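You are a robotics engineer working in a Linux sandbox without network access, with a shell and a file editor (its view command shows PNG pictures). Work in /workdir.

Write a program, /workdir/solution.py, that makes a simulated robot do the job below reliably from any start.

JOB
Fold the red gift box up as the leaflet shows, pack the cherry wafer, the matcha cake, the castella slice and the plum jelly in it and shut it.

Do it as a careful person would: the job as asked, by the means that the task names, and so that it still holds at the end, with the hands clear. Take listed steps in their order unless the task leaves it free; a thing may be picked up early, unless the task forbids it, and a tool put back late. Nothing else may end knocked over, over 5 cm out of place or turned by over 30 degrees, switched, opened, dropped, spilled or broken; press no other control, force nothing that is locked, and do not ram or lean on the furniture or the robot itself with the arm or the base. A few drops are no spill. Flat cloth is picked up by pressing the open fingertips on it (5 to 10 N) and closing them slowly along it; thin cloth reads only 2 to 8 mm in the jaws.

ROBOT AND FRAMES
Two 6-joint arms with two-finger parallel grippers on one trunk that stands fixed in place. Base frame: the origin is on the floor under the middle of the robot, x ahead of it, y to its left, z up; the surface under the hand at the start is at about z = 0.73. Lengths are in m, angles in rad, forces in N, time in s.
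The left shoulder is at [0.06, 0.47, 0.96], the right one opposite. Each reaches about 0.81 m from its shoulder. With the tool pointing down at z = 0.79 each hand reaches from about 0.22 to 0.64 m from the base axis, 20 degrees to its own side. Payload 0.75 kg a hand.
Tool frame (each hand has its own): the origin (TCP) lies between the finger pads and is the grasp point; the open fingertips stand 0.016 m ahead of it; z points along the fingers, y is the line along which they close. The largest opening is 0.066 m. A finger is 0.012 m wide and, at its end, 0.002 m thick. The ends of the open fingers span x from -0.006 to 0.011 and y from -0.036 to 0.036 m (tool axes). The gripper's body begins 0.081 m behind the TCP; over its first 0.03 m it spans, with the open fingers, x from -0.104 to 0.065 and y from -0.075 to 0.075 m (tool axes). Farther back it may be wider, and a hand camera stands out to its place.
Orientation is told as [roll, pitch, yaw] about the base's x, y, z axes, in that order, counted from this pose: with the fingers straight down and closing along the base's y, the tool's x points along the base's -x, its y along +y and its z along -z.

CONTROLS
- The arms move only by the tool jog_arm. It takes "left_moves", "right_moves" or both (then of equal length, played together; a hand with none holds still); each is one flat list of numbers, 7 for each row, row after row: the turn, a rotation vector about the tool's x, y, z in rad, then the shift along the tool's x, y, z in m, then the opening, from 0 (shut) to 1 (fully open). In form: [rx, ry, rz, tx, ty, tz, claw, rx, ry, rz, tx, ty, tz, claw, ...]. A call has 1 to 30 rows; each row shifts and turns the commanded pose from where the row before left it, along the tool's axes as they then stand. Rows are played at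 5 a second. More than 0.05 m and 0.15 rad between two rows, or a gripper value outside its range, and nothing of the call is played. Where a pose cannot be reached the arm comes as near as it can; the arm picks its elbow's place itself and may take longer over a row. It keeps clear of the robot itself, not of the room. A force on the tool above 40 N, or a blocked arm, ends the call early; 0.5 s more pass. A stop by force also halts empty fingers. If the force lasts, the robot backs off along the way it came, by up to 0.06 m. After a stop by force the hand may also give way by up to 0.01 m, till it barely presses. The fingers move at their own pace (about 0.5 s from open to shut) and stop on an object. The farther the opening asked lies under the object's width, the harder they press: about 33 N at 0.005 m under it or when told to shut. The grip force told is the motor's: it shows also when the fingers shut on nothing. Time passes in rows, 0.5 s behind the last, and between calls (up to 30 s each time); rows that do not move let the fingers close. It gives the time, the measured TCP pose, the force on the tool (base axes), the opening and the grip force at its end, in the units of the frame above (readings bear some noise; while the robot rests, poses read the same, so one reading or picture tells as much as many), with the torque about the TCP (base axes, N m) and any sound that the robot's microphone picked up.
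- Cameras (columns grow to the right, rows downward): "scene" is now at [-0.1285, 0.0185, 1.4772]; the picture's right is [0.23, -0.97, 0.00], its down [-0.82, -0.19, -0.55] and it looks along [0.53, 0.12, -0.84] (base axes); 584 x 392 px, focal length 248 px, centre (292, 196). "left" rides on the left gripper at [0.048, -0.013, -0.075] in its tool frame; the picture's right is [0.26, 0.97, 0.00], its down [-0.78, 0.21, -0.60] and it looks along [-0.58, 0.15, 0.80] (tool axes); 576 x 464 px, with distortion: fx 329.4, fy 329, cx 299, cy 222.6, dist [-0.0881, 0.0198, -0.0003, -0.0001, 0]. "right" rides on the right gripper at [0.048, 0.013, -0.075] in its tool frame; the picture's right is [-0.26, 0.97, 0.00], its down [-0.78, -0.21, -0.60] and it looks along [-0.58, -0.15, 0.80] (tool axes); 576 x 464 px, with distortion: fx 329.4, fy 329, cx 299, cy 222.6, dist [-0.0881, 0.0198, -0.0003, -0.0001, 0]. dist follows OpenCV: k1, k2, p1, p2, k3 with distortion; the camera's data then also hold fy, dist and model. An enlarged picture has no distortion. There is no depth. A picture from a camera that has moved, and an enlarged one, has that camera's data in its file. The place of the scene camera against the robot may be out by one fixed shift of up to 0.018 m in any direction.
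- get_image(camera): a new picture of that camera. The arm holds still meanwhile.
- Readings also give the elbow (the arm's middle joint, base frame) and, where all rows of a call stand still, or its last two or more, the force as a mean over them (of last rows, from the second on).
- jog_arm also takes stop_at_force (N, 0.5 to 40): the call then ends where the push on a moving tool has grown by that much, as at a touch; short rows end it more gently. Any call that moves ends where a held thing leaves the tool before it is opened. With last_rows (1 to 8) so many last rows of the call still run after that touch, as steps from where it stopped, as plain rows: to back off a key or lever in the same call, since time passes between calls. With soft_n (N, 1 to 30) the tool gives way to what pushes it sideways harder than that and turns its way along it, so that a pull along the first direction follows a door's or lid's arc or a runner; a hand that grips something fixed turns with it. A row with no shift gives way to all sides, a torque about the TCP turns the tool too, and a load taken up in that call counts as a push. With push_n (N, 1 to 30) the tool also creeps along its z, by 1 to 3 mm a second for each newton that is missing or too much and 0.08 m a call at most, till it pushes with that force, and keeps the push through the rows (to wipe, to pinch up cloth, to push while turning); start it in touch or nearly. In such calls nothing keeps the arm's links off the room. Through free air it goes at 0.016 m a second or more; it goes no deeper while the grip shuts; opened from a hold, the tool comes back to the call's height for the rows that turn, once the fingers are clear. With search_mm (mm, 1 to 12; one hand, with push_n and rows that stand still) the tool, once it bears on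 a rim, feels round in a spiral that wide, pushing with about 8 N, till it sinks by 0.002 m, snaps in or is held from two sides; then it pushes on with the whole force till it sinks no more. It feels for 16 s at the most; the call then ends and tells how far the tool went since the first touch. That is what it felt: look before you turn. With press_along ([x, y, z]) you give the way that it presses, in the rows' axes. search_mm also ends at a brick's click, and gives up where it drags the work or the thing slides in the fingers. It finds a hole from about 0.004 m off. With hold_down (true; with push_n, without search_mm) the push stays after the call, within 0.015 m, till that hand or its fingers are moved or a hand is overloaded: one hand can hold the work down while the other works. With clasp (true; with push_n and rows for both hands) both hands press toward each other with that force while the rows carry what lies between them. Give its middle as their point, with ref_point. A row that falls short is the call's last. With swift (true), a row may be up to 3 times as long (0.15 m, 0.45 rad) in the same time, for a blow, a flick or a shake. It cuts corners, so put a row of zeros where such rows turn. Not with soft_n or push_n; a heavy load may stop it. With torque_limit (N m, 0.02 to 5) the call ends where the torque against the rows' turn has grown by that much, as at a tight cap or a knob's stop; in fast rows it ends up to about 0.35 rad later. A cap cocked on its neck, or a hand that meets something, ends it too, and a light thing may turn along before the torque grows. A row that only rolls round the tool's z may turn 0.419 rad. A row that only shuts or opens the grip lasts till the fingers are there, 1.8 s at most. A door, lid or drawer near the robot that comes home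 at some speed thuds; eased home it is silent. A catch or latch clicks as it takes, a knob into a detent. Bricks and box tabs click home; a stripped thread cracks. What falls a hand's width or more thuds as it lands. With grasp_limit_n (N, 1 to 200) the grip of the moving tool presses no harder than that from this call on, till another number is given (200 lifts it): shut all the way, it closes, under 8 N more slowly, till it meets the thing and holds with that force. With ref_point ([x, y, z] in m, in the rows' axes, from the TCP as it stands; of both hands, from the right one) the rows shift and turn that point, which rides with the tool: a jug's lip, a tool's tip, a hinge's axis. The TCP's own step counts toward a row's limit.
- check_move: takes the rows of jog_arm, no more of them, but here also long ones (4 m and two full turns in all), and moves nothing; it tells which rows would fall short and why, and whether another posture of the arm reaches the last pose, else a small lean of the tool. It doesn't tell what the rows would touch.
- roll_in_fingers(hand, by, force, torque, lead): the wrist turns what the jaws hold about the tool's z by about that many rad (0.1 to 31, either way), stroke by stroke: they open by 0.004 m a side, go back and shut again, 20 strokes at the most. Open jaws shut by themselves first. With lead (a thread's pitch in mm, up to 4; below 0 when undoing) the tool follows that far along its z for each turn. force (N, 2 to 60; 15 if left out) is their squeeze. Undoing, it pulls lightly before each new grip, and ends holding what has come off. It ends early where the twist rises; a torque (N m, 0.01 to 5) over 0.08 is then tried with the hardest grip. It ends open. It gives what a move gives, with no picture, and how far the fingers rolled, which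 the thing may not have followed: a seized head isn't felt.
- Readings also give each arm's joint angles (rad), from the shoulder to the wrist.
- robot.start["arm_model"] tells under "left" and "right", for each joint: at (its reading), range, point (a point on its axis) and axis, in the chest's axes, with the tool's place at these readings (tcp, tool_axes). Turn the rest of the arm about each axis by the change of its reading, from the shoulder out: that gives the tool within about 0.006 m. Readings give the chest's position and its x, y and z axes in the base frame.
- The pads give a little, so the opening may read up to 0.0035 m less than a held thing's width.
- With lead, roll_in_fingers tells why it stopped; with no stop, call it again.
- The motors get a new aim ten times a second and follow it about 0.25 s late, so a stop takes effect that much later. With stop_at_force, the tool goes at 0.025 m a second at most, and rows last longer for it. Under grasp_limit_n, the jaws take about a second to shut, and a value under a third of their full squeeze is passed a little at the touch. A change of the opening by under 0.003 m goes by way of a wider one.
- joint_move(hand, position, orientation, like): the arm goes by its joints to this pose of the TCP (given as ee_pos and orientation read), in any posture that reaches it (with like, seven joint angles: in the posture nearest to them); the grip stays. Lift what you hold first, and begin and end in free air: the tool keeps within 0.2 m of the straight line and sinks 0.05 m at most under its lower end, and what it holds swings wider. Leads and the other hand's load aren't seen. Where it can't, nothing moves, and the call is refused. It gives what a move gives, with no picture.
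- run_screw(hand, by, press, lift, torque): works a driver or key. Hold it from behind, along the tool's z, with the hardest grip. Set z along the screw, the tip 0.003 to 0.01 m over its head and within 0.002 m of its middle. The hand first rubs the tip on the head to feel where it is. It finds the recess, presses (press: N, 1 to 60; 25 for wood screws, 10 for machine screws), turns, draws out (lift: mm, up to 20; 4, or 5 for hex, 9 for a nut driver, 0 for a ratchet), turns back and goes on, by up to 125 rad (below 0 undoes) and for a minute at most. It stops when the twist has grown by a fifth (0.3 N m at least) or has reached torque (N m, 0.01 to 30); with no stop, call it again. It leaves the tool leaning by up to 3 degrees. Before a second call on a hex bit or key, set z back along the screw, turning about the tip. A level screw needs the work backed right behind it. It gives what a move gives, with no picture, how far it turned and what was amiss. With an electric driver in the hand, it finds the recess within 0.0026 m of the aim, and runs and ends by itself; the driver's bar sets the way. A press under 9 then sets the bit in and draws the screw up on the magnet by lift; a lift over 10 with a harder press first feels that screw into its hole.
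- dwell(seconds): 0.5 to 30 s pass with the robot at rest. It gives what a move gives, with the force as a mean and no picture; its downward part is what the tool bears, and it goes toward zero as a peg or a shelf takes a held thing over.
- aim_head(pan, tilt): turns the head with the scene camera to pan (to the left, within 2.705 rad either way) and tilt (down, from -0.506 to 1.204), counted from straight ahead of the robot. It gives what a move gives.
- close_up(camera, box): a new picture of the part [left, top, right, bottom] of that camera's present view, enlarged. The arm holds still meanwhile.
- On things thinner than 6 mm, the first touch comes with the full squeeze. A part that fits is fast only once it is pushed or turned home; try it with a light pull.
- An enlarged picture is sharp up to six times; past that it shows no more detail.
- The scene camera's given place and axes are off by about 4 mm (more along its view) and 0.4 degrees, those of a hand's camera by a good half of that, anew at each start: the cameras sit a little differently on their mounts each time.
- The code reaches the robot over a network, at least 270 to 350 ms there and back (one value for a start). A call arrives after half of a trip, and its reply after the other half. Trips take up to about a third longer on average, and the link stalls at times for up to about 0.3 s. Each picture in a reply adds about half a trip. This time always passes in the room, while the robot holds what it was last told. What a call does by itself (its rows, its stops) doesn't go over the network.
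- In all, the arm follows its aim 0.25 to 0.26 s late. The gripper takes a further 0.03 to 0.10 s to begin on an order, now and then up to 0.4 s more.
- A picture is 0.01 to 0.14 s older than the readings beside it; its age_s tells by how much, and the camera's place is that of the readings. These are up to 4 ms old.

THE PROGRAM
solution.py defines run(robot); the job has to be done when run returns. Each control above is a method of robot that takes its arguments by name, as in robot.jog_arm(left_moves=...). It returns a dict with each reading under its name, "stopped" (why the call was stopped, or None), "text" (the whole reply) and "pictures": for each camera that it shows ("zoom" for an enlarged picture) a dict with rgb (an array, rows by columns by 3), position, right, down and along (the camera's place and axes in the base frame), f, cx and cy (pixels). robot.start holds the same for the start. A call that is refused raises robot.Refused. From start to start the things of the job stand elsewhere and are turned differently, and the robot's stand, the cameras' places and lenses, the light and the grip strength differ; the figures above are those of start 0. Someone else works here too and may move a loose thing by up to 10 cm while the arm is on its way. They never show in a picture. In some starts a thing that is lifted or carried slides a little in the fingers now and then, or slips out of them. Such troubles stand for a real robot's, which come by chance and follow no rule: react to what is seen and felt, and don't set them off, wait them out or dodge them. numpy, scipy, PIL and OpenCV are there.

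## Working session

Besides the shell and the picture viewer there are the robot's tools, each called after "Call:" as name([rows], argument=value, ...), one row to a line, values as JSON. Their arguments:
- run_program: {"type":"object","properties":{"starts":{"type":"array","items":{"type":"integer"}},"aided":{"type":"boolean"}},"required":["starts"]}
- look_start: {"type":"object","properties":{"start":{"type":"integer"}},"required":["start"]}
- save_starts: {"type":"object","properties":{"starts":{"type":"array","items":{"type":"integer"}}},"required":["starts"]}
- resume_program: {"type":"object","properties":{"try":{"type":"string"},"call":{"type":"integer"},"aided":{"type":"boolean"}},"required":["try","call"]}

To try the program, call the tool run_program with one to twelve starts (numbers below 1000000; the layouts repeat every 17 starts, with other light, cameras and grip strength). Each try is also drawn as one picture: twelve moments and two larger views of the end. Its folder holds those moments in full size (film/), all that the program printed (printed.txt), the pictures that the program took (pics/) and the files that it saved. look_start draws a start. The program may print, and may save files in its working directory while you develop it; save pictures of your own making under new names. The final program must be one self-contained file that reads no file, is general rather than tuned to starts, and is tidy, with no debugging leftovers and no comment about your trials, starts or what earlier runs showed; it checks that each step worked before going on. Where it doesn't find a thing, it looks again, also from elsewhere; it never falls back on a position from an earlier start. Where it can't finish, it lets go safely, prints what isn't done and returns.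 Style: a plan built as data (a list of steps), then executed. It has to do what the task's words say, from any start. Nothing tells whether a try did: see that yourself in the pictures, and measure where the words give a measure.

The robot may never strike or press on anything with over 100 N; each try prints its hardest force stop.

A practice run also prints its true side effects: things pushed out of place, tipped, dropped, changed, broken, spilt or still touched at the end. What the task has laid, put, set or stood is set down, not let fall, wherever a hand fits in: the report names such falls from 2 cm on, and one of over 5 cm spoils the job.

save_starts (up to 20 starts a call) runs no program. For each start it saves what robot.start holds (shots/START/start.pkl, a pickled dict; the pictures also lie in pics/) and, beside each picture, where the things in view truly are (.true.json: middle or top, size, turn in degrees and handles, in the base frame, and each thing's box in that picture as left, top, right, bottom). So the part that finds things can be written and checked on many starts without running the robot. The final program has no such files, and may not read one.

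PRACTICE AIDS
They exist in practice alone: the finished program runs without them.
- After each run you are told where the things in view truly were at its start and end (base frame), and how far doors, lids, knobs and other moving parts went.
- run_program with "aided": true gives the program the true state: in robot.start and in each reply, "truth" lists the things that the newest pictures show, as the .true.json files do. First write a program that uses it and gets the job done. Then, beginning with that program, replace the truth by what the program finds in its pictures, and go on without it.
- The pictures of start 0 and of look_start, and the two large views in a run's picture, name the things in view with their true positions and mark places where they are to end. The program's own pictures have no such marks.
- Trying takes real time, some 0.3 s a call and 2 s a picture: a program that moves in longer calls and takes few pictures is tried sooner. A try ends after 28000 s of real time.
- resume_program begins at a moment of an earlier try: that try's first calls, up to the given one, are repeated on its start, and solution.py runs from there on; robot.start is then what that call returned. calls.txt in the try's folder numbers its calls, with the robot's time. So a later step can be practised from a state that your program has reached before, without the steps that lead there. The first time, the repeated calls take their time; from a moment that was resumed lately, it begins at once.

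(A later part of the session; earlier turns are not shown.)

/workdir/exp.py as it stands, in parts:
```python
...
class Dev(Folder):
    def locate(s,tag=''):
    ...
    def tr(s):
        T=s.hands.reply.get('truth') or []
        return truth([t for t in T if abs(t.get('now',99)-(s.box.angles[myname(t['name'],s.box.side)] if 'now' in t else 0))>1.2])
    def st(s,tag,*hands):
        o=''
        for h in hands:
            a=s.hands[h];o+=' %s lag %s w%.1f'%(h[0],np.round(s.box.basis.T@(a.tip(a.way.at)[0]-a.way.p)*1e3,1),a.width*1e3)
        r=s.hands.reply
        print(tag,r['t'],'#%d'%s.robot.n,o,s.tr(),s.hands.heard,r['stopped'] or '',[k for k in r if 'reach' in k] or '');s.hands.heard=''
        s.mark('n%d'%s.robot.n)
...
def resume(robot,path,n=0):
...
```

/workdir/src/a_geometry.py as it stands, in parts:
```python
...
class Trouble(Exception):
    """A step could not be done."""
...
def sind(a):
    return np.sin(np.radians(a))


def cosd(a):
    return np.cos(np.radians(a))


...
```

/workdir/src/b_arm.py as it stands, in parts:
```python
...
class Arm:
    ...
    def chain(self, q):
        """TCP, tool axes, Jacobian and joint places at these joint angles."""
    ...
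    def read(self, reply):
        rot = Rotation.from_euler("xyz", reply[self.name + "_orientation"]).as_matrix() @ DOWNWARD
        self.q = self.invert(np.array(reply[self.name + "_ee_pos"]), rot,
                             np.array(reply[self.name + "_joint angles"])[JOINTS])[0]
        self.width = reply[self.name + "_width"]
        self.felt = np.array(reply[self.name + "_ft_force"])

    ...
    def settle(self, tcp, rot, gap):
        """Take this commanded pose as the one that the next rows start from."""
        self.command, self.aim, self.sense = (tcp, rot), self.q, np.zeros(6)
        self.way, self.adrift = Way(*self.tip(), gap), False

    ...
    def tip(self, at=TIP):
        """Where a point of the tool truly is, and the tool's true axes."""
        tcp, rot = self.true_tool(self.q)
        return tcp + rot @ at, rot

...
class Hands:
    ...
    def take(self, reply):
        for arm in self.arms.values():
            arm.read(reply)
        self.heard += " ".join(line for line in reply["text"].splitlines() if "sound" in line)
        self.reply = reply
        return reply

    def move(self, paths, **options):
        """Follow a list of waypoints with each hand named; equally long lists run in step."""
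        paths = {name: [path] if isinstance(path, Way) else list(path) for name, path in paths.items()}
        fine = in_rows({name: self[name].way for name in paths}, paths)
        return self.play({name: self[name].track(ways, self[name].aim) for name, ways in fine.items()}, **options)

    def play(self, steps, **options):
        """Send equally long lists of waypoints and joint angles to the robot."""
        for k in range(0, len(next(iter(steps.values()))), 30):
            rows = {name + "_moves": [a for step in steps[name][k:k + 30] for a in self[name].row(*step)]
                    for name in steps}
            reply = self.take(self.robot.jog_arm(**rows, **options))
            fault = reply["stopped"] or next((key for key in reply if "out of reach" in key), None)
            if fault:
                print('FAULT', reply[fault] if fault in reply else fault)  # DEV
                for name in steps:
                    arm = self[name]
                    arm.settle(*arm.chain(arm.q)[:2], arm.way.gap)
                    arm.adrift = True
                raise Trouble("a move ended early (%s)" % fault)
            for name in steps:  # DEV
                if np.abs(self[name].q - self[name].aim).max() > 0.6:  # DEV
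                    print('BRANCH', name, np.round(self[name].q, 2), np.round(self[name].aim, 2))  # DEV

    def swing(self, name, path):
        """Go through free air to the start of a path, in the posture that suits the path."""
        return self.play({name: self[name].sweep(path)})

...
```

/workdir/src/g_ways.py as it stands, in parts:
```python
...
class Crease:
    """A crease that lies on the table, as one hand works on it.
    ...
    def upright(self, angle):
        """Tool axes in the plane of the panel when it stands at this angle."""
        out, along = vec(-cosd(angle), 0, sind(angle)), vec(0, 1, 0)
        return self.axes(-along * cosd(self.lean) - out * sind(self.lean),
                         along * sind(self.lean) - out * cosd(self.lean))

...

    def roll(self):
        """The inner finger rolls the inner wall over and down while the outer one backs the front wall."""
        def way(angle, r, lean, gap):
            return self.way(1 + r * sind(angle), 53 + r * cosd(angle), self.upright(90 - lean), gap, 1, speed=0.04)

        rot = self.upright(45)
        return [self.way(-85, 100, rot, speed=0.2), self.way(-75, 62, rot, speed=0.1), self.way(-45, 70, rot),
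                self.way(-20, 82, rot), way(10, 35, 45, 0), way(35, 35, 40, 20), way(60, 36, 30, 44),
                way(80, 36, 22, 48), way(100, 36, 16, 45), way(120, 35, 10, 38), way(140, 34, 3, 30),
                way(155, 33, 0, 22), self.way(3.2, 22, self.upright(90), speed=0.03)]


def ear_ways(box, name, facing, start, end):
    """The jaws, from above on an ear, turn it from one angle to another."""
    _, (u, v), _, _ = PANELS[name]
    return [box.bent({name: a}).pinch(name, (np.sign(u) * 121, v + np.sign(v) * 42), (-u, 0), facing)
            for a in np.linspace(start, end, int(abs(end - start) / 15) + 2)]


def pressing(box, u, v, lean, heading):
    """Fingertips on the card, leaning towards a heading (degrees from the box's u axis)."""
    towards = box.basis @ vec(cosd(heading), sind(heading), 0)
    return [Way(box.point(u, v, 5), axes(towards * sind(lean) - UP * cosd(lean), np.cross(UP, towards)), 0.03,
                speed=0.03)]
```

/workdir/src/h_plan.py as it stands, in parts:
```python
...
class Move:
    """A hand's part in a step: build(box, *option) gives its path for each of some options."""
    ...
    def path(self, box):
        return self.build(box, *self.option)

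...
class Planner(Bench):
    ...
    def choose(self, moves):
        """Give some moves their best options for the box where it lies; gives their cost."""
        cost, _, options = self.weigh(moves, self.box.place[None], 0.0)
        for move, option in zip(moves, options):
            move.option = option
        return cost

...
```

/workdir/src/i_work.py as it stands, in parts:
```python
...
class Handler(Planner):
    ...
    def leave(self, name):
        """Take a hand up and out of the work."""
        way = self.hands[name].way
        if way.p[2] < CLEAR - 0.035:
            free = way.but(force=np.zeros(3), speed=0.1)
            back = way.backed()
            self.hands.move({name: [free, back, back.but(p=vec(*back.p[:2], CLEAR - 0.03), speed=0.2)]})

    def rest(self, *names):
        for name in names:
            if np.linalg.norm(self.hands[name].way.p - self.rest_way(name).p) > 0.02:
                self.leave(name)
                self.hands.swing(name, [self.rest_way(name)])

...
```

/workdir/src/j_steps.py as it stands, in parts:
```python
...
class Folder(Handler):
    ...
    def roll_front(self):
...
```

Call:
resume_program(try="053_start6", call=245, aided=true)

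```text
start 6: the program crashed; ended at 739 s after 33 calls; force stops 0; side effects: gb box front is still touched; gb box inner is still touched; gb box back is still touched; picture: runs/054_start6/film.png
truly, at the start (base frame, m): red gift box middle [0.454, -0.016, 0.731], turned 5.0 degrees; cherry wafer middle [0.376, 0.439, 0.743], turned -66.0 degrees; red gift box inside top [0.454, -0.014, 0.733], turned 5.0 degrees; matcha cake middle [0.369, -0.412, 0.743], turned 13.0 degrees; castella slice middle [0.469, 0.476, 0.743], turned -71.0 degrees; plum jelly middle [0.341, -0.316, 0.743], turned 22.0 degrees; red gift box left front ear middle [0.349, -0.134, 0.731], turned to -0.0 degrees (shut 90.0, open 0.0); red gift box left side middle [0.339, -0.027, 0.731], turned to 0.0 degrees (shut 90.0, open 0.0); red gift box left lid wing middle [0.329, 0.183, 0.731], turned to 0.0 degrees (shut 90.0, open 0.0); red gift box front wall middle [0.464, -0.121, 0.731], turned to -0.0 degrees (shut 90.0, open 0.0); red gift box lid middle [0.434, 0.19, 0.731], turned to 0.0 degrees (shut 90.0, open 0.0); red gift box wall top middle [0.466, -0.148, 0.731], turned to -0.0 degrees (shut 90.0, open 0.0); red gift box inner wall middle [0.469, -0.175, 0.731], turned to 0.0 degrees (shut 90.0, open 0.0); red gift box lid flap middle [0.425, 0.285, 0.731], turned to 0.0 degrees (shut 90.0, open 0.0); red gift box left back ear middle [0.329, 0.078, 0.731], turned to 0.0 degrees (shut 90.0, open 0.0); red gift box back wall middle [0.444, 0.09, 0.731], turned to -0.0 degrees (shut 90.0, open 0.0)
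truly, at the end (base frame, m): red gift box middle [0.36, 0.019, 0.731], turned -9.0 degrees; cherry wafer middle [0.376, 0.439, 0.743], turned -66.0 degrees; red gift box inside top [0.36, 0.02, 0.733], turned -9.0 degrees; matcha cake middle [0.369, -0.412, 0.743], turned 13.0 degrees; castella slice middle [0.469, 0.476, 0.743], turned -71.0 degrees; plum jelly middle [0.341, -0.316, 0.743], turned 22.0 degrees; red gift box inner wall middle [0.349, -0.047, 0.763], turned to 99.9 degrees (shut 90.0, open 0.0); red gift box wall top middle [0.347, -0.06, 0.782], turned to 53.4 degrees (shut 90.0, open 0.0); red gift box front wall middle [0.347, -0.062, 0.756], turned to 88.6 degrees (shut 90.0, open 0.0); red gift box back wall middle [0.377, 0.123, 0.731], turned to 0.0 degrees (shut 90.0, open 0.0); red gift box right front ear middle [0.41, -0.069, 0.757], turned to 89.5 degrees (shut 90.0, open 0.0); red gift box left back ear middle [0.307, 0.108, 0.757], turned to 86.1 degrees (shut 90.0, open 0.0); red gift box left front ear middle [0.284, -0.048, 0.757], turned to 89.5 degrees (shut 90.0, open 0.0); red gift box right back ear middle [0.438, 0.087, 0.757], turned to 86.7 degrees (shut 90.0, open 0.0); red gift box left side middle [0.268, 0.034, 0.756], turned to 86.7 degrees (shut 90.0, open 0.0); red gift box right side middle [0.451, 0.004, 0.756], turned to 86.6 degrees (shut 90.0, open 0.0)
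truly, parts that move: red gift box left front ear turns from 90 (shut) to 0 (open) degrees: -0 at the start, -17.6 to 146.7 on the way, 89.5 at the end; red gift box left side turns from 90 (shut) to 0 (open) degrees: 0 at the start, 0 to 144.2 on the way, 86.7 at the end; red gift box left lid wing turns from 90 (shut) to 0 (open) degrees: 0 at the start, 0 to 1.3 on the way, 1.1 at the end; red gift box front wall turns from 90 (shut) to 0 (open) degrees: -0 at the start, -0.3 to 92.4 on the way, 88.6 at the end; red gift box lid turns from 90 (shut) to 0 (open) degrees: 0 at the start, -0.1 to 2.5 on the way, -0.1 at the end; red gift box wall top turns from 90 (shut) to 0 (open) degrees: -0 at the start, -0.2 to 57.2 on the way, 53.4 at the end; red gift box inner wall turns from 90 (shut) to 0 (open) degrees: 0 at the start, 0 to 99.9 on the way, 99.9 at the end; red gift box lid flap turns from 90 (shut) to 0 (open) degrees: 0 at the start, 0 to 0.5 on the way, 0.4 at the end
-9 tilt 0   
  staged 0.0 [(0, 1, -15), (0, 70, 22, 0)]
    [ 1.4 -1.7 -4.1] 0.0 box [0.36, 0.019, 0.731] -9 tilt 0 
    [ 1.2  0.2 -2.9] 0.0 box [0.36, 0.019, 0.731] -9 tilt 0 
    [-0.6  0.1 -2.1] 0.0 box [0.36, 0.019, 0.731] -9 tilt 0; front wall 56.2 
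    [-1.9  0.  -2.8] 0.0 box [0.36, 0.019, 0.732] -9 tilt 1; wall top 2.7; front wall 73.7 
    [-3.2  1.3 -4.9] 0.0 box [0.36, 0.019, 0.733] -9 tilt 1; inner wall 10.7; wall top 5.2; front wall 90.5; Rfront ear 90.5; Lfront ear 90.4 
    [-2.4  1.5 -3.2] 19.8 box [0.36, 0.019, 0.731] -9 tilt 0; inner wall 22.5; wall top 17.8; front wall 92.2; Rfront ear 106; Lfront ear 107.7 
    [-0.4  1.7 -0.6] 44.5 box [0.36, 0.019, 0.731] -9 tilt 0; wall top 39.1; inner wall 23.3; front wall 92.4; Rfront ear 108.1; Lfront ear 111.8 
    [1.9 1.6 1.7] 47.2 box [0.36, 0.019, 0.731] -9 tilt 0; wall top 57.2; inner wall 22.1; front wall 91.7; Rfront ear 105; Lfront ear 102.9 
    [3.2 1.9 7.6] 44.3 box [0.36, 0.019, 0.731] -9 tilt 0; wall top 54; inner wall 36.8; front wall 91.8; Rfront ear 104.7; Lfront ear 104.9 
    [ 4.4  1.9 13. ] 39.7 box [0.36, 0.019, 0.731] -9 tilt 0; wall top 38.9; inner wall 63.4; front wall 91.5; Rfront ear 101.9; Lfront ear 102.1 
    [3.1 2.3 3.3] 30.5 box [0.36, 0.019, 0.731] -9 tilt 0; inner wall 86.5; wall top 52.3; front wall 89.3; Rfront ear 91.2; Lfront ear 91.2; Lside 85.7; Rside 85.7 
FAULT stopped in row 1 (right hand): the held thing left the tool; the commanded pose is now the measured one
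Traceback (most recent call last):
  File "solution.py", line 6, in run
    s.roll_front();s.rest(L,F);s.locate();s.st('==')
    ~~~~~~~~~~~~^^
  File "/workdir/src/j_steps.py", line 177, in roll_front
    self.hands.move({front: w})  # DEV
    ~~~~~~~~~~~~~~~^^^^^^^^^^^^
  File "/workdir/src/b_arm.py", line 297, in move
    return self.play({name: self[name].track(ways, self[name].aim) for name, ways in fine.items()}, **options)
           ~~~~~~~~~^^^^^^^^^^^^^^^^^^^^^^^^^^^^^^^^^^^^^^^^^^^^^^^^^^^^^^^^^^^^^^^^^^^^^^^^^^^^^^^^^^^^^^^^^^
  File "/workdir/src/b_arm.py", line 312, in play
    raise Trouble("a move ended early (%s)" % fault)
a_geometry.Trouble: a move ended early (stopped in row 1 (right hand): the held thing left the tool; the commanded pose is now the measured one)
```

```bash
cd /workdir; python3 - <<'E'
p='src/b_arm.py';s=open(p).read()
a=s.index('    def play');b=s.index('    def swing')
s=s[:a]+'''    def play(self, steps, carrying=False):
        """Send equally long lists of waypoints and joint angles to the robot.

        Card that slides off the fingers ends a call too; unless something is being carried, the move goes on."""
        done, count = 0, len(next(iter(steps.values())))
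        while done < count:
            rows = {name + "_moves": [a for step in steps[name][done:done + 30] for a in self[name].row(*step)]
                    for name in steps}
            reply = self.take(self.robot.jog_arm(**rows))
            fault = reply["stopped"] or next((key for key in reply if "out of reach" in key), None)
            if not fault:
                done += 30
                continue
            print('FAULT', reply[fault] if fault in reply else fault)  # DEV
            for name in steps:
                arm = self[name]
                arm.settle(*arm.chain(arm.q)[:2], arm.width)
                arm.adrift = not reply["stopped"]
            row = re.search(r"row (\\d+)", fault)
            if carrying or not row or "left the tool" not in fault:
                raise Trouble("a move ended early (%s)" % fault)
            done += int(row.group(1))
            if done >= count:
                return self.move({name: steps[name][-1][0] for name in steps})

'''+s[b:]
open(p,'w').write(s)
p='src/a_geometry.py';s=open(p).read()
s="import re\n"+s
open(p,'w').write(s)
E
grep -n '#2' runs/054_start6/printed.txt | cut -c1-150; tail -14 runs/054_start6/calls.txt | head -3
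cat > solution.py <<'E'
import sys;sys.path.insert(0,'/workdir')
from exp import *
def run(robot):
    s=resume(robot,'054',N);H=s.hands;F,L='right','left';robot=s.robot
    s.roll_front();s.rest(L,F);s.locate();s.st('==')
E
N=$(ls runs/054_start6/n*.pkl | tail -1 | grep -o 'n[0-9]*.pkl' | tr -dc 0-9); sed -i "s/,N)/,$N)/" solution.py; echo $N
```

```text
2:tipped 674.5 #249  l lag [ 2.5  2.9 -0.4] w1.8 box [0.357, 0.024, 0.739] -9 tilt 5; back wall 4.3   
3:scoop 682.0 #252  r lag [-3.7 -0.2 -3. ] w1.9 box [0.355, 0.018, 0.733] -9 tilt 1; inner wall 20.2; wall top 12.4; front wall 14.2   
4:front 690.9 #254  r lag [-0.5 -1.1 -1.5] w1.8 box [0.359, 0.024, 0.733] -9 tilt 1; inner wall 6.3; wall top 2.1; Rfront ear 88.7; front wall 84.7; L
6:== 707.8 #263  box [0.357, 0.021, 0.732] -9 tilt 0   
265 716.7 s jog_arm
266 720.6 s jog_arm
267 721.7 s jog_arm
263
```

Call:
resume_program(try="054_start6", call=263, aided=true)

```text
start 6: the program ran to its end; ended at 758 s after 25 calls; force stops 0; side effects: none; picture: runs/055_start6/film.png
truly, at the start (base frame, m): red gift box middle [0.454, -0.016, 0.731], turned 5.0 degrees; cherry wafer middle [0.376, 0.439, 0.743], turned -66.0 degrees; red gift box inside top [0.454, -0.014, 0.733], turned 5.0 degrees; matcha cake middle [0.369, -0.412, 0.743], turned 13.0 degrees; castella slice middle [0.469, 0.476, 0.743], turned -71.0 degrees; plum jelly middle [0.341, -0.316, 0.743], turned 22.0 degrees; red gift box left front ear middle [0.349, -0.134, 0.731], turned to -0.0 degrees (shut 90.0, open 0.0); red gift box left side middle [0.339, -0.027, 0.731], turned to 0.0 degrees (shut 90.0, open 0.0); red gift box left lid wing middle [0.329, 0.183, 0.731], turned to 0.0 degrees (shut 90.0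, open 0.0); red gift box front wall middle [0.464, -0.121, 0.731], turned to -0.0 degrees (shut 90.0, open 0.0); red gift box lid middle [0.434, 0.19, 0.731], turned to 0.0 degrees (shut 90.0, open 0.0); red gift box wall top middle [0.466, -0.148, 0.731], turned to -0.0 degrees (shut 90.0, open 0.0); red gift box inner wall middle [0.469, -0.175, 0.731], turned to 0.0 degrees (shut 90.0, open 0.0); red gift box lid flap middle [0.425, 0.285, 0.731], turned to 0.0 degrees (shut 90.0, open 0.0); red gift box left back ear middle [0.329, 0.078, 0.731], turned to 0.0 degrees (shut 90.0, open 0.0); red gift box back wall middle [0.444, 0.09, 0.731], turned to -0.0 degrees (shut 90.0, open 0.0)
truly, at the end (base frame, m): red gift box middle [0.36, 0.019, 0.732], turned -10.0 degrees; cherry wafer middle [0.376, 0.439, 0.743], turned -66.0 degrees; red gift box inside top [0.361, 0.021, 0.733], turned -10.0 degrees; matcha cake middle [0.369, -0.412, 0.743], turned 13.0 degrees; castella slice middle [0.469, 0.476, 0.743], turned -71.0 degrees; plum jelly middle [0.341, -0.316, 0.743], turned 22.0 degrees; brown sweets tray middle [0.355, -0.364, 0.737], turned 17.0 degrees; black sweets tray middle [0.423, 0.458, 0.737], turned -69.0 degrees; red gift box lid flap middle [0.411, 0.317, 0.732], turned to 0.4 degrees (shut 90.0, open 0.0); red gift box left lid wing middle [0.292, 0.244, 0.732], turned to 1.1 degrees (shut 90.0, open 0.0); red gift box lid middle [0.395, 0.223, 0.731], turned to 0.0 degrees (shut 90.0, open 0.0); red gift box right lid wing middle [0.499, 0.208, 0.732], turned to 0.6 degrees (shut 90.0, open 0.0); red gift box left back ear middle [0.308, 0.11, 0.758], turned to 86.0 degrees (shut 90.0, open 0.0); red gift box wall top middle [0.342, -0.09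, 0.773], turned to 30.7 degrees (shut 90.0, open 0.0); red gift box back wall middle [0.378, 0.124, 0.732], turned to -0.0 degrees (shut 90.0, open 0.0); red gift box inner wall middle [0.345, -0.07, 0.788], turned to 68.4 degrees (shut 90.0, open 0.0)
truly, parts that move: red gift box left front ear turns from 90 (shut) to 0 (open) degrees: -0 at the start, -0 to 109.4 on the way, 86 at the end; red gift box left side turns from 90 (shut) to 0 (open) degrees: 0 at the start, 0 to 87.8 on the way, 84.4 at the end; red gift box left lid wing turns from 90 (shut) to 0 (open) degrees: 0 at the start, 0 to 1.1 on the way, 1.1 at the end; red gift box front wall turns from 90 (shut) to 0 (open) degrees: -0 at the start, -0 to 92.3 on the way, 52.5 at the end; red gift box lid turns from 90 (shut) to 0 (open) degrees: 0 at the start, -0.1 to 0.1 on the way, 0 at the end; red gift box wall top turns from 90 (shut) to 0 (open) degrees: -0 at the start, -0.1 to 57.8 on the way, 30.7 at the end; red gift box inner wall turns from 90 (shut) to 0 (open) degrees: 0 at the start, 0 to 122.4 on the way, 68.4 at the end; red gift box lid flap turns from 90 (shut) to 0 (open) degrees: 0 at the start, 0 to 0.4 on the way, 0.4 at the end
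  staged 0.0 [(0, 1, -15), (0, 70, 22, 0)]
    [ 1.3 -1.2 -3.6] 0.0 box [0.359, 0.019, 0.731] -9 tilt 0 
    [ 0.8  0.2 -2.9] 0.0 box [0.359, 0.019, 0.731] -9 tilt 0 
    [-0.  -0.1 -2.2] 0.0 box [0.359, 0.019, 0.731] -9 tilt 0; wall top 2.9; front wall 56.2 
    [-1.5  0.  -3.1] 0.0 box [0.359, 0.019, 0.732] -9 tilt 1; wall top 3.2; front wall 73.5 
    [-3.5  1.1 -5.1] 0.0 box [0.36, 0.019, 0.733] -9 tilt 1; inner wall 9.9; wall top 5; front wall 90.5; Rfront ear 90.4; Lfront ear 90.4 
    [-2.3  1.3 -2.4] 20.1 box [0.36, 0.019, 0.731] -9 tilt 0; inner wall 22.4; wall top 17.2; front wall 92; Rfront ear 104.6; Lfront ear 106.9 
    [0.2 1.7 0.1] 43.8 box [0.36, 0.019, 0.731] -9 tilt 0; wall top 38.8; inner wall 23.2; front wall 92.3; Rfront ear 107.5; Lfront ear 109.4 
    [2.  1.6 2. ] 48.7 box [0.36, 0.019, 0.731] -9 tilt 0; wall top 55.6; inner wall 22.7; front wall 92; Rfront ear 104.4; Lfront ear 106.4 
    [3.2 1.6 7.1] 44.5 box [0.36, 0.019, 0.731] -9 tilt 0; wall top 52.5; inner wall 39.2; front wall 91.7; Rfront ear 103.5; Lfront ear 103.6 
    [ 3.7  1.9 12.5] 38.8 box [0.36, 0.019, 0.731] -9 tilt 0; wall top 38.1; inner wall 66.1; front wall 91.3; Rfront ear 100.6; Lfront ear 100.6 
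    [3.8 2.7 4.6] 30.0 box [0.36, 0.019, 0.731] -9 tilt 0; wall top 50.8; inner wall 86.4; front wall 90.6; Rfront ear 92.9; Lfront ear 92.9; Lside 85.6; Rside 85.6 
FAULT stopped in row 1 (right hand): the held thing left the tool; the commanded pose is now the measured one
    [3.1 2.3 6.1] 22.9 box [0.36, 0.019, 0.732] -9 tilt 0; wall top 50.5; inner wall 100; front wall 88.5; Rfront ear 89.4; Lfront ear 89.4; Lside 86.3; Rside 86.3 
    [0.5 3.  6.4] 8.1 box [0.361, 0.021, 0.731] -9 tilt 0; wall top 56.3; inner wall 122.4; front wall 90.6; Rfront ear 90; Lfront ear 90; Lside 87.7; Rside 87.8 
rolled 743.5 #281  r lag [3.  0.5 6.4] w8.0 box [0.361, 0.021, 0.731] -9 tilt 0; wall top 57.8; inner wall 121.4; front wall 90.6; Rfront ear 90; Lfront ear 90; Lside 87.8; Rside 87.8   
LOC  [ 3.1 -1.8 -0.4] [ 0.365  0.02  -9.566] {'front wall': 52.5, 'wall top': 30.7, 'inner wall': 68.4, 'far side': 84.3}
== 757.2 #288  box [0.36, 0.019, 0.732] -10 tilt 0
```

```bash
cd /workdir; python3 - <<'E'
p='src/b_arm.py';s=open(p).read()
s=s.replace("def play(self, steps, carrying=False):","def play(self, steps, carrying=False, **options):")
s=s.replace("self.robot.jog_arm(**rows))","self.robot.jog_arm(**rows, **options))")
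open(p,'w').write(s)
E
cat > solution.py <<'E'
import sys;sys.path.insert(0,'/workdir')
from exp import *
def run(robot):
    s=resume(robot,'055',281);H=s.hands;F,L='right','left';robot=s.robot
    c=Crease(s.box,'front wall',F,0,1,-15);rot=c.upright(90)
    def go(w,n=1,**o):
        H.move({F:[w]*n},**o);print(np.round(c.basis.T@(H[F].tip()[0]-c.origin)*1e3,1),round(H[F].width*1e3,1),H.reply['right_gripper_force'],s.tr(),H.heard);H.heard=''
    go(c.way(3.2,28,rot,14),3)
    go(c.way(3.2,40,rot,14),2)
    go(c.way(3.2,40,rot,0),5,grasp_limit_n=8)
    for d in (5,10,15,20):
        go(c.way(3.2,38,rot,0,down=d),2)
    go(c.way(3.2,30,rot,0,down=20),2)
    go(c.way(3.2,30,rot,0),2)
    go(c.way(3.2,30,rot,30),2,grasp_limit_n=200)
    s.st('open',F)
E
```

```text
(no output)
```

Call:
resume_program(try="055_start6", call=281, aided=true)

```text
start 6: the program ran to its end; ended at 761 s after 10 calls; force stops 0; side effects: gb box front is still touched; gb box inner is still touched; picture: runs/056_start6/film.png
truly, at the start (base frame, m): red gift box middle [0.454, -0.016, 0.731], turned 5.0 degrees; cherry wafer middle [0.376, 0.439, 0.743], turned -66.0 degrees; red gift box inside top [0.454, -0.014, 0.733], turned 5.0 degrees; matcha cake middle [0.369, -0.412, 0.743], turned 13.0 degrees; castella slice middle [0.469, 0.476, 0.743], turned -71.0 degrees; plum jelly middle [0.341, -0.316, 0.743], turned 22.0 degrees; red gift box left front ear middle [0.349, -0.134, 0.731], turned to -0.0 degrees (shut 90.0, open 0.0); red gift box left side middle [0.339, -0.027, 0.731], turned to 0.0 degrees (shut 90.0, open 0.0); red gift box left lid wing middle [0.329, 0.183, 0.731], turned to 0.0 degrees (shut 90.0, open 0.0); red gift box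 front wall middle [0.464, -0.121, 0.731], turned to -0.0 degrees (shut 90.0, open 0.0); red gift box lid middle [0.434, 0.19, 0.731], turned to 0.0 degrees (shut 90.0, open 0.0); red gift box wall top middle [0.466, -0.148, 0.731], turned to -0.0 degrees (shut 90.0, open 0.0); red gift box inner wall middle [0.469, -0.175, 0.731], turned to 0.0 degrees (shut 90.0, open 0.0); red gift box lid flap middle [0.425, 0.285, 0.731], turned to 0.0 degrees (shut 90.0, open 0.0); red gift box left back ear middle [0.329, 0.078, 0.731], turned to 0.0 degrees (shut 90.0, open 0.0); red gift box back wall middle [0.444, 0.09, 0.731], turned to -0.0 degrees (shut 90.0, open 0.0)
truly, at the end (base frame, m): red gift box middle [0.359, 0.012, 0.732], turned -10.0 degrees; cherry wafer middle [0.376, 0.439, 0.743], turned -66.0 degrees; red gift box inside top [0.359, 0.014, 0.733], turned -10.0 degrees; matcha cake middle [0.369, -0.412, 0.743], turned 13.0 degrees; castella slice middle [0.469, 0.476, 0.743], turned -71.0 degrees; plum jelly middle [0.341, -0.316, 0.743], turned 22.0 degrees; red gift box inner wall middle [0.348, -0.052, 0.766], turned to 101.3 degrees (shut 90.0, open 0.0); red gift box wall top middle [0.345, -0.068, 0.782], turned to 44.7 degrees (shut 90.0, open 0.0); red gift box front wall middle [0.345, -0.069, 0.756], turned to 87.2 degrees (shut 90.0, open 0.0); red gift box back wall middle [0.377, 0.116, 0.731], turned to 0.0 degrees (shut 90.0, open 0.0); red gift box right back ear middle [0.437, 0.08, 0.757], turned to 86.5 degrees (shut 90.0, open 0.0); red gift box right side middle [0.45, -0.004, 0.756], turned to 87.7 degrees (shut 90.0, open 0.0); red gift box left side middle [0.268, 0.028, 0.756], turned to 87.7 degrees (shut 90.0, open 0.0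); red gift box lid middle [0.394, 0.216, 0.731], turned to -0.0 degrees (shut 90.0, open 0.0); red gift box left lid wing middle [0.291, 0.237, 0.732], turned to 1.0 degrees (shut 90.0, open 0.0); red gift box lid flap middle [0.411, 0.31, 0.732], turned to 0.4 degrees (shut 90.0, open 0.0)
truly, parts that move: red gift box left front ear turns from 90 (shut) to 0 (open) degrees: -0 at the start, -0 to 109.4 on the way, 89.3 at the end; red gift box left side turns from 90 (shut) to 0 (open) degrees: 0 at the start, 0 to 87.9 on the way, 87.7 at the end; red gift box left lid wing turns from 90 (shut) to 0 (open) degrees: 0 at the start, 0 to 1.1 on the way, 1 at the end; red gift box front wall turns from 90 (shut) to 0 (open) degrees: -0 at the start, -0 to 92.3 on the way, 87.2 at the end; red gift box lid turns from 90 (shut) to 0 (open) degrees: 0 at the start, -0.1 to 0 on the way, -0 at the end; red gift box wall top turns from 90 (shut) to 0 (open) degrees: -0 at the start, -0 to 59.9 on the way, 44.7 at the end; red gift box inner wall turns from 90 (shut) to 0 (open) degrees: 0 at the start, 0 to 121.9 on the way, 101.3 at the end; red gift box lid flap turns from 90 (shut) to 0 (open) degrees: 0 at the start, 0 to 0.4 on the way, 0.4 at the end
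[ 8.4  5.1 34.7] 15.0 3.6 box [0.362, 0.022, 0.736] -9 tilt 3; wall top 50.9; inner wall 114.7; front wall 89.5; back wall 2.9; Rfront ear 89.6; Lfront ear 89.6; Lside 87.8; Rside 87.8 
[ 8.9  5.2 46.1] 14.7 3.1 box [0.363, 0.02, 0.741] -9 tilt 7; wall top 50.7; inner wall 114.9; front wall 89.5; back wall 7; Rfront ear 89.6; Lfront ear 89.6; Lside 87.8; Rside 87.8 
[ 8.3  5.8 47.2] 12.1 6.4 box [0.363, 0.02, 0.742] -9 tilt 7; wall top 50.5; inner wall 120.1; front wall 90.2; back wall 7.4; Rfront ear 89.7; Lfront ear 89.7; Lside 87.8; Rside 87.8 
[ 5.3  7.2 39.2] 10.1 9.9 box [0.364, 0.02, 0.738] -9 tilt 4; wall top 52.2; inner wall 121.9; front wall 90.5; back wall 2.7; Rfront ear 89.9; Lfront ear 89.9; Lside 87.8; Rside 87.8 
[ 3.  11.2 35.6] 9.9 7.9 box [0.367, 0.018, 0.737] -8 tilt 2; wall top 54.7; inner wall 121.1; front wall 90.5; back wall 1.6; Rfront ear 89.9; Lfront ear 89.9; Lside 87.9; Rside 87.9 
[-2.  13.4 28.9] 9.3 6.9 box [0.368, 0.014, 0.733] -8 tilt 1; wall top 56.4; inner wall 120.6; front wall 90.5; Rfront ear 90; Lfront ear 90; Lside 87.9; Rside 87.9 
[-2.7 13.4 26.8] 9.2 6.7 box [0.368, 0.014, 0.731] -8 tilt 0; wall top 58; inner wall 120.2; front wall 90.5; Rfront ear 90; Lfront ear 90; Lside 87.9; Rside 87.9 
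[-3.4 14.3 20.8] 9.2 6.2 box [0.368, 0.013, 0.731] -8 tilt 0; inner wall 120; front wall 90.5; wall top 59.1; Rfront ear 90; Lfront ear 90; Lside 87.9; Rside 87.9 
[ 2.   2.3 23.9] 9.0 5.8 box [0.36, 0.019, 0.735] -10 tilt 1; inner wall 119.2; front wall 90.5; wall top 59.9; Rfront ear 90; Lfront ear 90; Lside 87.9; Rside 87.9 
[ 3.1  2.7 25.2] 30.0 1.1 box [0.359, 0.012, 0.732] -10 tilt 0; inner wall 101.4; wall top 44.7; front wall 87.2; Rfront ear 89.3; Lfront ear 89.3; Rside 87.7; Lside 87.7 
open 761.0 #291  r lag [ 2.7 -0.1 -4.8] w30.0 box [0.359, 0.012, 0.732] -10 tilt 0; inner wall 101.4; wall top 44.7; front wall 87.2; Rfront ear 89.3; Lfront ear 89.3; Rside 87.7; Lside 87.7
```

```bash
cd /workdir; cat > solution.py <<'E'
import sys;sys.path.insert(0,'/workdir')
from exp import *
def run(robot):
    s=resume(robot,'055',281);H=s.hands;F,L='right','left';robot=s.robot
    c=Crease(s.box,'front wall',F,0,1,-15);rot=c.upright(90)
    def go(h,w,n=1,**o):
        H.move({h:[w]*n},**o);print(np.round(c.basis.T@(H[h].tip()[0]-c.origin)*1e3,1),round(H[F].width*1e3,1),H.reply['right_gripper_force'],s.tr(),H.heard);H.heard=''
    go(F,H[F].way.but(gap=0.012),3)
    def top(box,u,lean,heading):
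        w=pressing(box,u,-77,lean,heading)[0];return [w.but(0.052*UP,gap=0.0)]
    m=Move(L,top,(-75,75),(30,45),(-150,-120,-90,-60,-30,0))
    print(s.choose([Move(F,lambda b,o:[H[F].way],[0]),m]),m.option)
    w=m.path(s.box)[0]
    s.leave(L);H.swing(L,[w.but(0.05*UP),w]);go(L,w.but(0.005*UP))
    for d in (3,8,14,20):
        go(L,w.but(-0.004*UP,force=-d*UP),3)
    go(F,H[F].way.but(gap=0.0),4)
    go(L,w.but(0.03*UP))
    go(F,H[F].way.but(gap=0.035),3)
    s.st('open',F)
E
```

```text
(no output)
```

Call:
resume_program(try="055_start6", call=281, aided=true)

```text
start 6: the program ran to its end; ended at 777 s after 12 calls; force stops 0; side effects: gb box inner is still touched; picture: runs/057_start6/film.png
truly, at the start (base frame, m): red gift box middle [0.454, -0.016, 0.731], turned 5.0 degrees; cherry wafer middle [0.376, 0.439, 0.743], turned -66.0 degrees; red gift box inside top [0.454, -0.014, 0.733], turned 5.0 degrees; matcha cake middle [0.369, -0.412, 0.743], turned 13.0 degrees; castella slice middle [0.469, 0.476, 0.743], turned -71.0 degrees; plum jelly middle [0.341, -0.316, 0.743], turned 22.0 degrees; red gift box left front ear middle [0.349, -0.134, 0.731], turned to -0.0 degrees (shut 90.0, open 0.0); red gift box left side middle [0.339, -0.027, 0.731], turned to 0.0 degrees (shut 90.0, open 0.0); red gift box left lid wing middle [0.329, 0.183, 0.731], turned to 0.0 degrees (shut 90.0, open 0.0); red gift box front wall middle [0.464, -0.121, 0.731], turned to -0.0 degrees (shut 90.0, open 0.0); red gift box lid middle [0.434, 0.19, 0.731], turned to 0.0 degrees (shut 90.0, open 0.0); red gift box wall top middle [0.466, -0.148, 0.731], turned to -0.0 degrees (shut 90.0, open 0.0); red gift box inner wall middle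 [0.469, -0.175, 0.731], turned to 0.0 degrees (shut 90.0, open 0.0); red gift box lid flap middle [0.425, 0.285, 0.731], turned to 0.0 degrees (shut 90.0, open 0.0); red gift box left back ear middle [0.329, 0.078, 0.731], turned to 0.0 degrees (shut 90.0, open 0.0); red gift box back wall middle [0.444, 0.09, 0.731], turned to -0.0 degrees (shut 90.0, open 0.0)
truly, at the end (base frame, m): red gift box middle [0.362, 0.018, 0.732], turned -9.0 degrees; cherry wafer middle [0.376, 0.439, 0.743], turned -66.0 degrees; red gift box inside top [0.362, 0.02, 0.733], turned -9.0 degrees; matcha cake middle [0.369, -0.412, 0.743], turned 13.0 degrees; castella slice middle [0.469, 0.476, 0.743], turned -71.0 degrees; plum jelly middle [0.341, -0.316, 0.743], turned 22.0 degrees; red gift box inner wall middle [0.351, -0.046, 0.766], turned to 99.7 degrees (shut 90.0, open 0.0); red gift box wall top middle [0.349, -0.062, 0.782], turned to 44.1 degrees (shut 90.0, open 0.0); red gift box front wall middle [0.348, -0.063, 0.756], turned to 86.9 degrees (shut 90.0, open 0.0); red gift box right side middle [0.453, 0.004, 0.756], turned to 87.6 degrees (shut 90.0, open 0.0); red gift box left side middle [0.27, 0.033, 0.756], turned to 87.6 degrees (shut 90.0, open 0.0); red gift box right back ear middle [0.439, 0.087, 0.757], turned to 86.5 degrees (shut 90.0, open 0.0); red gift box left back ear middle [0.31, 0.108, 0.757], turned to 85.9 degrees (shut 90.0, open 0.0); red gift box back wall middle [0.378, 0.123, 0.732], turned to -0.0 degrees (shut 90.0, open 0.0); red gift box lid middle [0.394, 0.222, 0.731], turned to 0.0 degrees (shut 90.0, open 0.0); red gift box left lid wing middle [0.291, 0.242, 0.732], turned to 1.0 degrees (shut 90.0, open 0.0)
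truly, parts that move: red gift box left front ear turns from 90 (shut) to 0 (open) degrees: -0 at the start, -0 to -0 on the way, -0 at the end; red gift box left side turns from 90 (shut) to 0 (open) degrees: 0 at the start, 0 to 87.9 on the way, 87.6 at the end; red gift box left lid wing turns from 90 (shut) to 0 (open) degrees: 0 at the start, 0 to 1.1 on the way, 1 at the end; red gift box front wall turns from 90 (shut) to 0 (open) degrees: -0 at the start, -0 to 90.5 on the way, 86.9 at the end; red gift box lid turns from 90 (shut) to 0 (open) degrees: 0 at the start, -0.2 to 0 on the way, 0 at the end; red gift box wall top turns from 90 (shut) to 0 (open) degrees: -0 at the start, -0 to 59.1 on the way, 44.1 at the end; red gift box inner wall turns from 90 (shut) to 0 (open) degrees: 0 at the start, 0 to 120.5 on the way, 99.7 at the end; red gift box lid flap turns from 90 (shut) to 0 (open) degrees: 0 at the start, 0 to 0 on the way, 0 at the end
[ 6.5  4.8 26. ] 12.6 2.5 box [0.362, 0.022, 0.731] -9 tilt 0; wall top 54.2; inner wall 116.8; front wall 89.9; Lside 87.8; Rside 87.8 
1.3838170534333867 (-75, 45, -90)
[  1.1 -66.9  82.3] 13.0 3.3 box [0.363, 0.023, 0.731] -9 tilt 0; wall top 53.7; inner wall 116.8; front wall 89.9; Lside 87.8; Rside 87.8 
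[  2.7 -68.3  68. ] 13.0 3.0 box [0.363, 0.023, 0.731] -9 tilt 0; wall top 53.7; inner wall 116.8; front wall 89.9; Lside 87.8; Rside 87.7 
[  7.1 -68.3  59.3] 13.0 3.0 box [0.363, 0.023, 0.731] -9 tilt 0; wall top 53.7; inner wall 116.8; front wall 89.9; Lside 87.8; Rside 87.7 
[ 11.7 -69.1  52.4] 13.0 3.4 box [0.363, 0.023, 0.731] -9 tilt 0; wall top 53.8; inner wall 116.8; front wall 89.9; Lside 87.7; Rside 87.7 
[ 20.2 -72.5  38.4] 12.7 3.0 box [0.363, 0.023, 0.732] -9 tilt 0; wall top 54.8; inner wall 116; front wall 89.9; Lside 87.7; Rside 87.7 
[ 6.8  4.9 26.1] 8.2 15.7 box [0.363, 0.024, 0.733] -9 tilt 1; wall top 58.8; inner wall 120.5; front wall 90.5; Lside 87.9; Rside 87.9 
[  5.  -71.9 104.6] 8.2 16.2 box [0.363, 0.025, 0.732] -9 tilt 0; wall top 59.1; inner wall 120.3; front wall 90.5; Lside 87.9; Rside 87.9 
[ 8.   4.5 26.1] 34.8 0.0 box [0.362, 0.018, 0.732] -9 tilt 0; inner wall 99.7; wall top 44.1; front wall 86.9; Rside 87.6; Lside 87.6 
open 776.5 #293  r lag [4.5 4.8 4.1] w34.8 box [0.362, 0.018, 0.732] -9 tilt 0; inner wall 99.7; wall top 44.1; front wall 86.9; Rside 87.6; Lside 87.6
```

```bash
cd /workdir; python3 - <<'E'
p='src/g_ways.py';s=open(p).read()
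a=s.index('    def roll');b=s.index('def ear_ways')
s=s[:a]+'''    def roll(self):
        """The inner finger rolls the inner wall over and down; towards the end the outer one backs the front wall."""
        def way(front, top, inner, lean, gap=None):
            a = np.cumsum((front, top, inner))
            inward = -cosd(a) @ (48.3, 6.5, 33) - 1.5 * sind(a[2])
            up = 1.5 + sind(a) @ (48.3, 6.5, 33) - 1.5 * cosd(a[2])
            gap = inward + 1.5 + 48.3 * cosd(front) if gap is None else gap
            return self.way(inward, up, self.upright(90 - lean), gap, 1, speed=0.04)

        rot = self.upright(45)
        return [self.way(-85, 100, rot, speed=0.2), self.way(-75, 66, rot, speed=0.1), way(62, 0, 0, 45, 0),
                way(76, 2, 2, 45, 0), way(86, 10, 10, 45, 0), way(84, 24, 20, 38, 20), way(78, 40, 28, 28, 50),
                way(72, 58, 34, 18, 60), way(72, 72, 38, 10, 60), way(80, 76, 42, 4, 54), way(86, 80, 52, 0),
                way(88, 84, 68, 0), way(89, 88, 82, 0), self.way(3.2, 18, self.upright(90), speed=0.03)]


'''+s[b:]
open(p,'w').write(s)
E
cat > solution.py <<'E'
import sys;sys.path.insert(0,'/workdir')
from exp import *
def run(robot):
    s=resume(robot,'054',263);H=s.hands;F,L='right','left';robot=s.robot
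    s.roll_front();s.rest(L,F);s.locate();s.st('==')
E
```

```text
(no output)
```

Call:
resume_program(try="054_start6", call=263, aided=true)

```text
start 6: the program ran to its end; ended at 764 s after 25 calls; force stops 0; side effects: none; picture: runs/058_start6/film.png
truly, at the start (base frame, m): red gift box middle [0.454, -0.016, 0.731], turned 5.0 degrees; cherry wafer middle [0.376, 0.439, 0.743], turned -66.0 degrees; red gift box inside top [0.454, -0.014, 0.733], turned 5.0 degrees; matcha cake middle [0.369, -0.412, 0.743], turned 13.0 degrees; castella slice middle [0.469, 0.476, 0.743], turned -71.0 degrees; plum jelly middle [0.341, -0.316, 0.743], turned 22.0 degrees; red gift box left front ear middle [0.349, -0.134, 0.731], turned to -0.0 degrees (shut 90.0, open 0.0); red gift box left side middle [0.339, -0.027, 0.731], turned to 0.0 degrees (shut 90.0, open 0.0); red gift box left lid wing middle [0.329, 0.183, 0.731], turned to 0.0 degrees (shut 90.0, open 0.0); red gift box front wall middle [0.464, -0.121, 0.731], turned to -0.0 degrees (shut 90.0, open 0.0); red gift box lid middle [0.434, 0.19, 0.731], turned to 0.0 degrees (shut 90.0, open 0.0); red gift box wall top middle [0.466, -0.148, 0.731], turned to -0.0 degrees (shut 90.0, open 0.0); red gift box inner wall middle [0.469, -0.175, 0.731], turned to 0.0 degrees (shut 90.0, open 0.0); red gift box lid flap middle [0.425, 0.285, 0.731], turned to 0.0 degrees (shut 90.0, open 0.0); red gift box left back ear middle [0.329, 0.078, 0.731], turned to 0.0 degrees (shut 90.0, open 0.0); red gift box back wall middle [0.444, 0.09, 0.731], turned to -0.0 degrees (shut 90.0, open 0.0)
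truly, at the end (base frame, m): red gift box middle [0.357, 0.021, 0.731], turned -10.0 degrees; cherry wafer middle [0.376, 0.439, 0.743], turned -66.0 degrees; red gift box inside top [0.357, 0.023, 0.733], turned -10.0 degrees; matcha cake middle [0.369, -0.412, 0.743], turned 13.0 degrees; castella slice middle [0.469, 0.476, 0.743], turned -71.0 degrees; plum jelly middle [0.341, -0.316, 0.743], turned 22.0 degrees; brown sweets tray middle [0.355, -0.364, 0.737], turned 17.0 degrees; black sweets tray middle [0.423, 0.458, 0.737], turned -69.0 degrees; red gift box lid flap middle [0.407, 0.319, 0.732], turned to 0.4 degrees (shut 90.0, open 0.0); red gift box left lid wing middle [0.288, 0.245, 0.732], turned to 1.1 degrees (shut 90.0, open 0.0); red gift box lid middle [0.391, 0.224, 0.732], turned to -0.1 degrees (shut 90.0, open 0.0); red gift box right lid wing middle [0.496, 0.21, 0.732], turned to 0.6 degrees (shut 90.0, open 0.0); red gift box left back ear middle [0.302, 0.111, 0.759], turned to 86.1 degrees (shut 90.0, open 0.0); red gift box wall top middle [0.338, -0.089, 0.773], turned to 29.5 degrees (shut 90.0, open 0.0); red gift box back wall middle [0.374, 0.125, 0.732], turned to 0.1 degrees (shut 90.0, open 0.0); red gift box inner wall middle [0.342, -0.069, 0.788], turned to 68.9 degrees (shut 90.0, open 0.0)
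truly, parts that move: red gift box left front ear turns from 90 (shut) to 0 (open) degrees: -0 at the start, -0 to 105.1 on the way, 85.9 at the end; red gift box left side turns from 90 (shut) to 0 (open) degrees: 0 at the start, 0 to 87.6 on the way, 81.1 at the end; red gift box left lid wing turns from 90 (shut) to 0 (open) degrees: 0 at the start, 0 to 1.1 on the way, 1.1 at the end; red gift box front wall turns from 90 (shut) to 0 (open) degrees: -0 at the start, -0 to 92.5 on the way, 52 at the end; red gift box lid turns from 90 (shut) to 0 (open) degrees: 0 at the start, -0.1 to 0 on the way, -0.1 at the end; red gift box wall top turns from 90 (shut) to 0 (open) degrees: -0 at the start, -0 to 57.4 on the way, 29.5 at the end; red gift box inner wall turns from 90 (shut) to 0 (open) degrees: 0 at the start, 0 to 123.4 on the way, 68.9 at the end; red gift box lid flap turns from 90 (shut) to 0 (open) degrees: 0 at the start, 0 to 0.4 on the way, 0.4 at the end
  staged 0.0 [(0, 1, -15), (0, 70, 36, 0)]
    [-0.6 -0.3 -3.4] 0.0 box [0.357, 0.022, 0.731] -9 tilt 0; Lside 82.4 
    [-0.7 -0.8 -4.1] 0.0 box [0.357, 0.021, 0.731] -9 tilt 0; Lside 82.4 
    [-2.1 -1.3 -3.2] 0.0 box [0.357, 0.021, 0.731] -9 tilt 0; wall top 2.8; front wall 56.8; Lside 82.4 
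    [-0.3 -0.7 -4.2] 0.0 box [0.357, 0.021, 0.732] -9 tilt 0; inner wall 8.6; wall top 3.5; front wall 73; Lside 82.2 
    [-2.  -0.5 -3.3] 0.0 box [0.357, 0.021, 0.733] -9 tilt 1; inner wall 9.6; wall top 4.6; front wall 88.6; Rfront ear 89.4; Lfront ear 89.3; Lside 81.8 
    [ 1.2 -0.1  0.8] 19.9 box [0.357, 0.021, 0.731] -9 tilt 0; inner wall 19.4; wall top 13.5; front wall 91.2; Rfront ear 96.8; Lfront ear 95.3; Lside 80.9 
    [3.6 0.3 4.6] 50.1 box [0.357, 0.021, 0.731] -9 tilt 0; wall top 19.5; inner wall 23.5; front wall 92.5; Rfront ear 108.2; Lfront ear 105.1; Lside 80.8 
    [6.7 0.7 7. ] 60.5 box [0.357, 0.021, 0.731] -9 tilt 0; wall top 35.4; inner wall 24.3; front wall 91.9; Rfront ear 103.5; Lfront ear 100.6; Lside 80.7 
    [6.8 0.9 8.7] 60.6 box [0.357, 0.021, 0.731] -9 tilt 0; wall top 44.9; inner wall 35.5; front wall 91.4; Rfront ear 99; Lfront ear 97.5; Lside 81.2 
    [3.4 1.4 8.3] 53.1 box [0.357, 0.021, 0.731] -9 tilt 0; wall top 44.9; inner wall 56.1; front wall 91.1; Rfront ear 95.9; Lfront ear 96.4 
    [3.8 1.7 5.8] 34.8 box [0.357, 0.021, 0.731] -9 tilt 0; wall top 45.6; inner wall 78.2; front wall 90.8; Rfront ear 93.6; Lfront ear 93.6; Rside 84.4 
    [2.7 1.8 8.7] 26.4 box [0.357, 0.021, 0.731] -9 tilt 0; wall top 41.8; inner wall 99.1; front wall 90.6; Rfront ear 92.1; Lfront ear 92.1; Rside 85.2 
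    [ 2.3  2.1 11.6] 19.0 box [0.357, 0.021, 0.731] -9 tilt 0; wall top 45.2; inner wall 110.1; front wall 89.1; Rfront ear 89.5; Lfront ear 89.5; Lside 86.1; Rside 86.2 
    [ 0.9  2.1 11.1] 9.0 box [0.357, 0.021, 0.731] -9 tilt 0; wall top 52.7; inner wall 123.4; front wall 90.6; Rfront ear 90; Lfront ear 90; Lside 87.3; Rside 87.3 
rolled 747.7 #281  r lag [ 2.1  0.4 10.6] w7.6 box [0.357, 0.021, 0.731] -9 tilt 0; wall top 57.4; inner wall 121.6; front wall 90.6; Rfront ear 90; Lfront ear 90; Lside 87.6; Rside 87.7   
LOC  [-0.3  0.1 -0.3] [ 0.362  0.022 -9.414] {'front wall': 52.0, 'wall top': 29.5, 'inner wall': 68.9, 'near side': 81.1, 'far side': 84.3}
== 762.4 #288  box [0.357, 0.021, 0.731] -10 tilt 0
```

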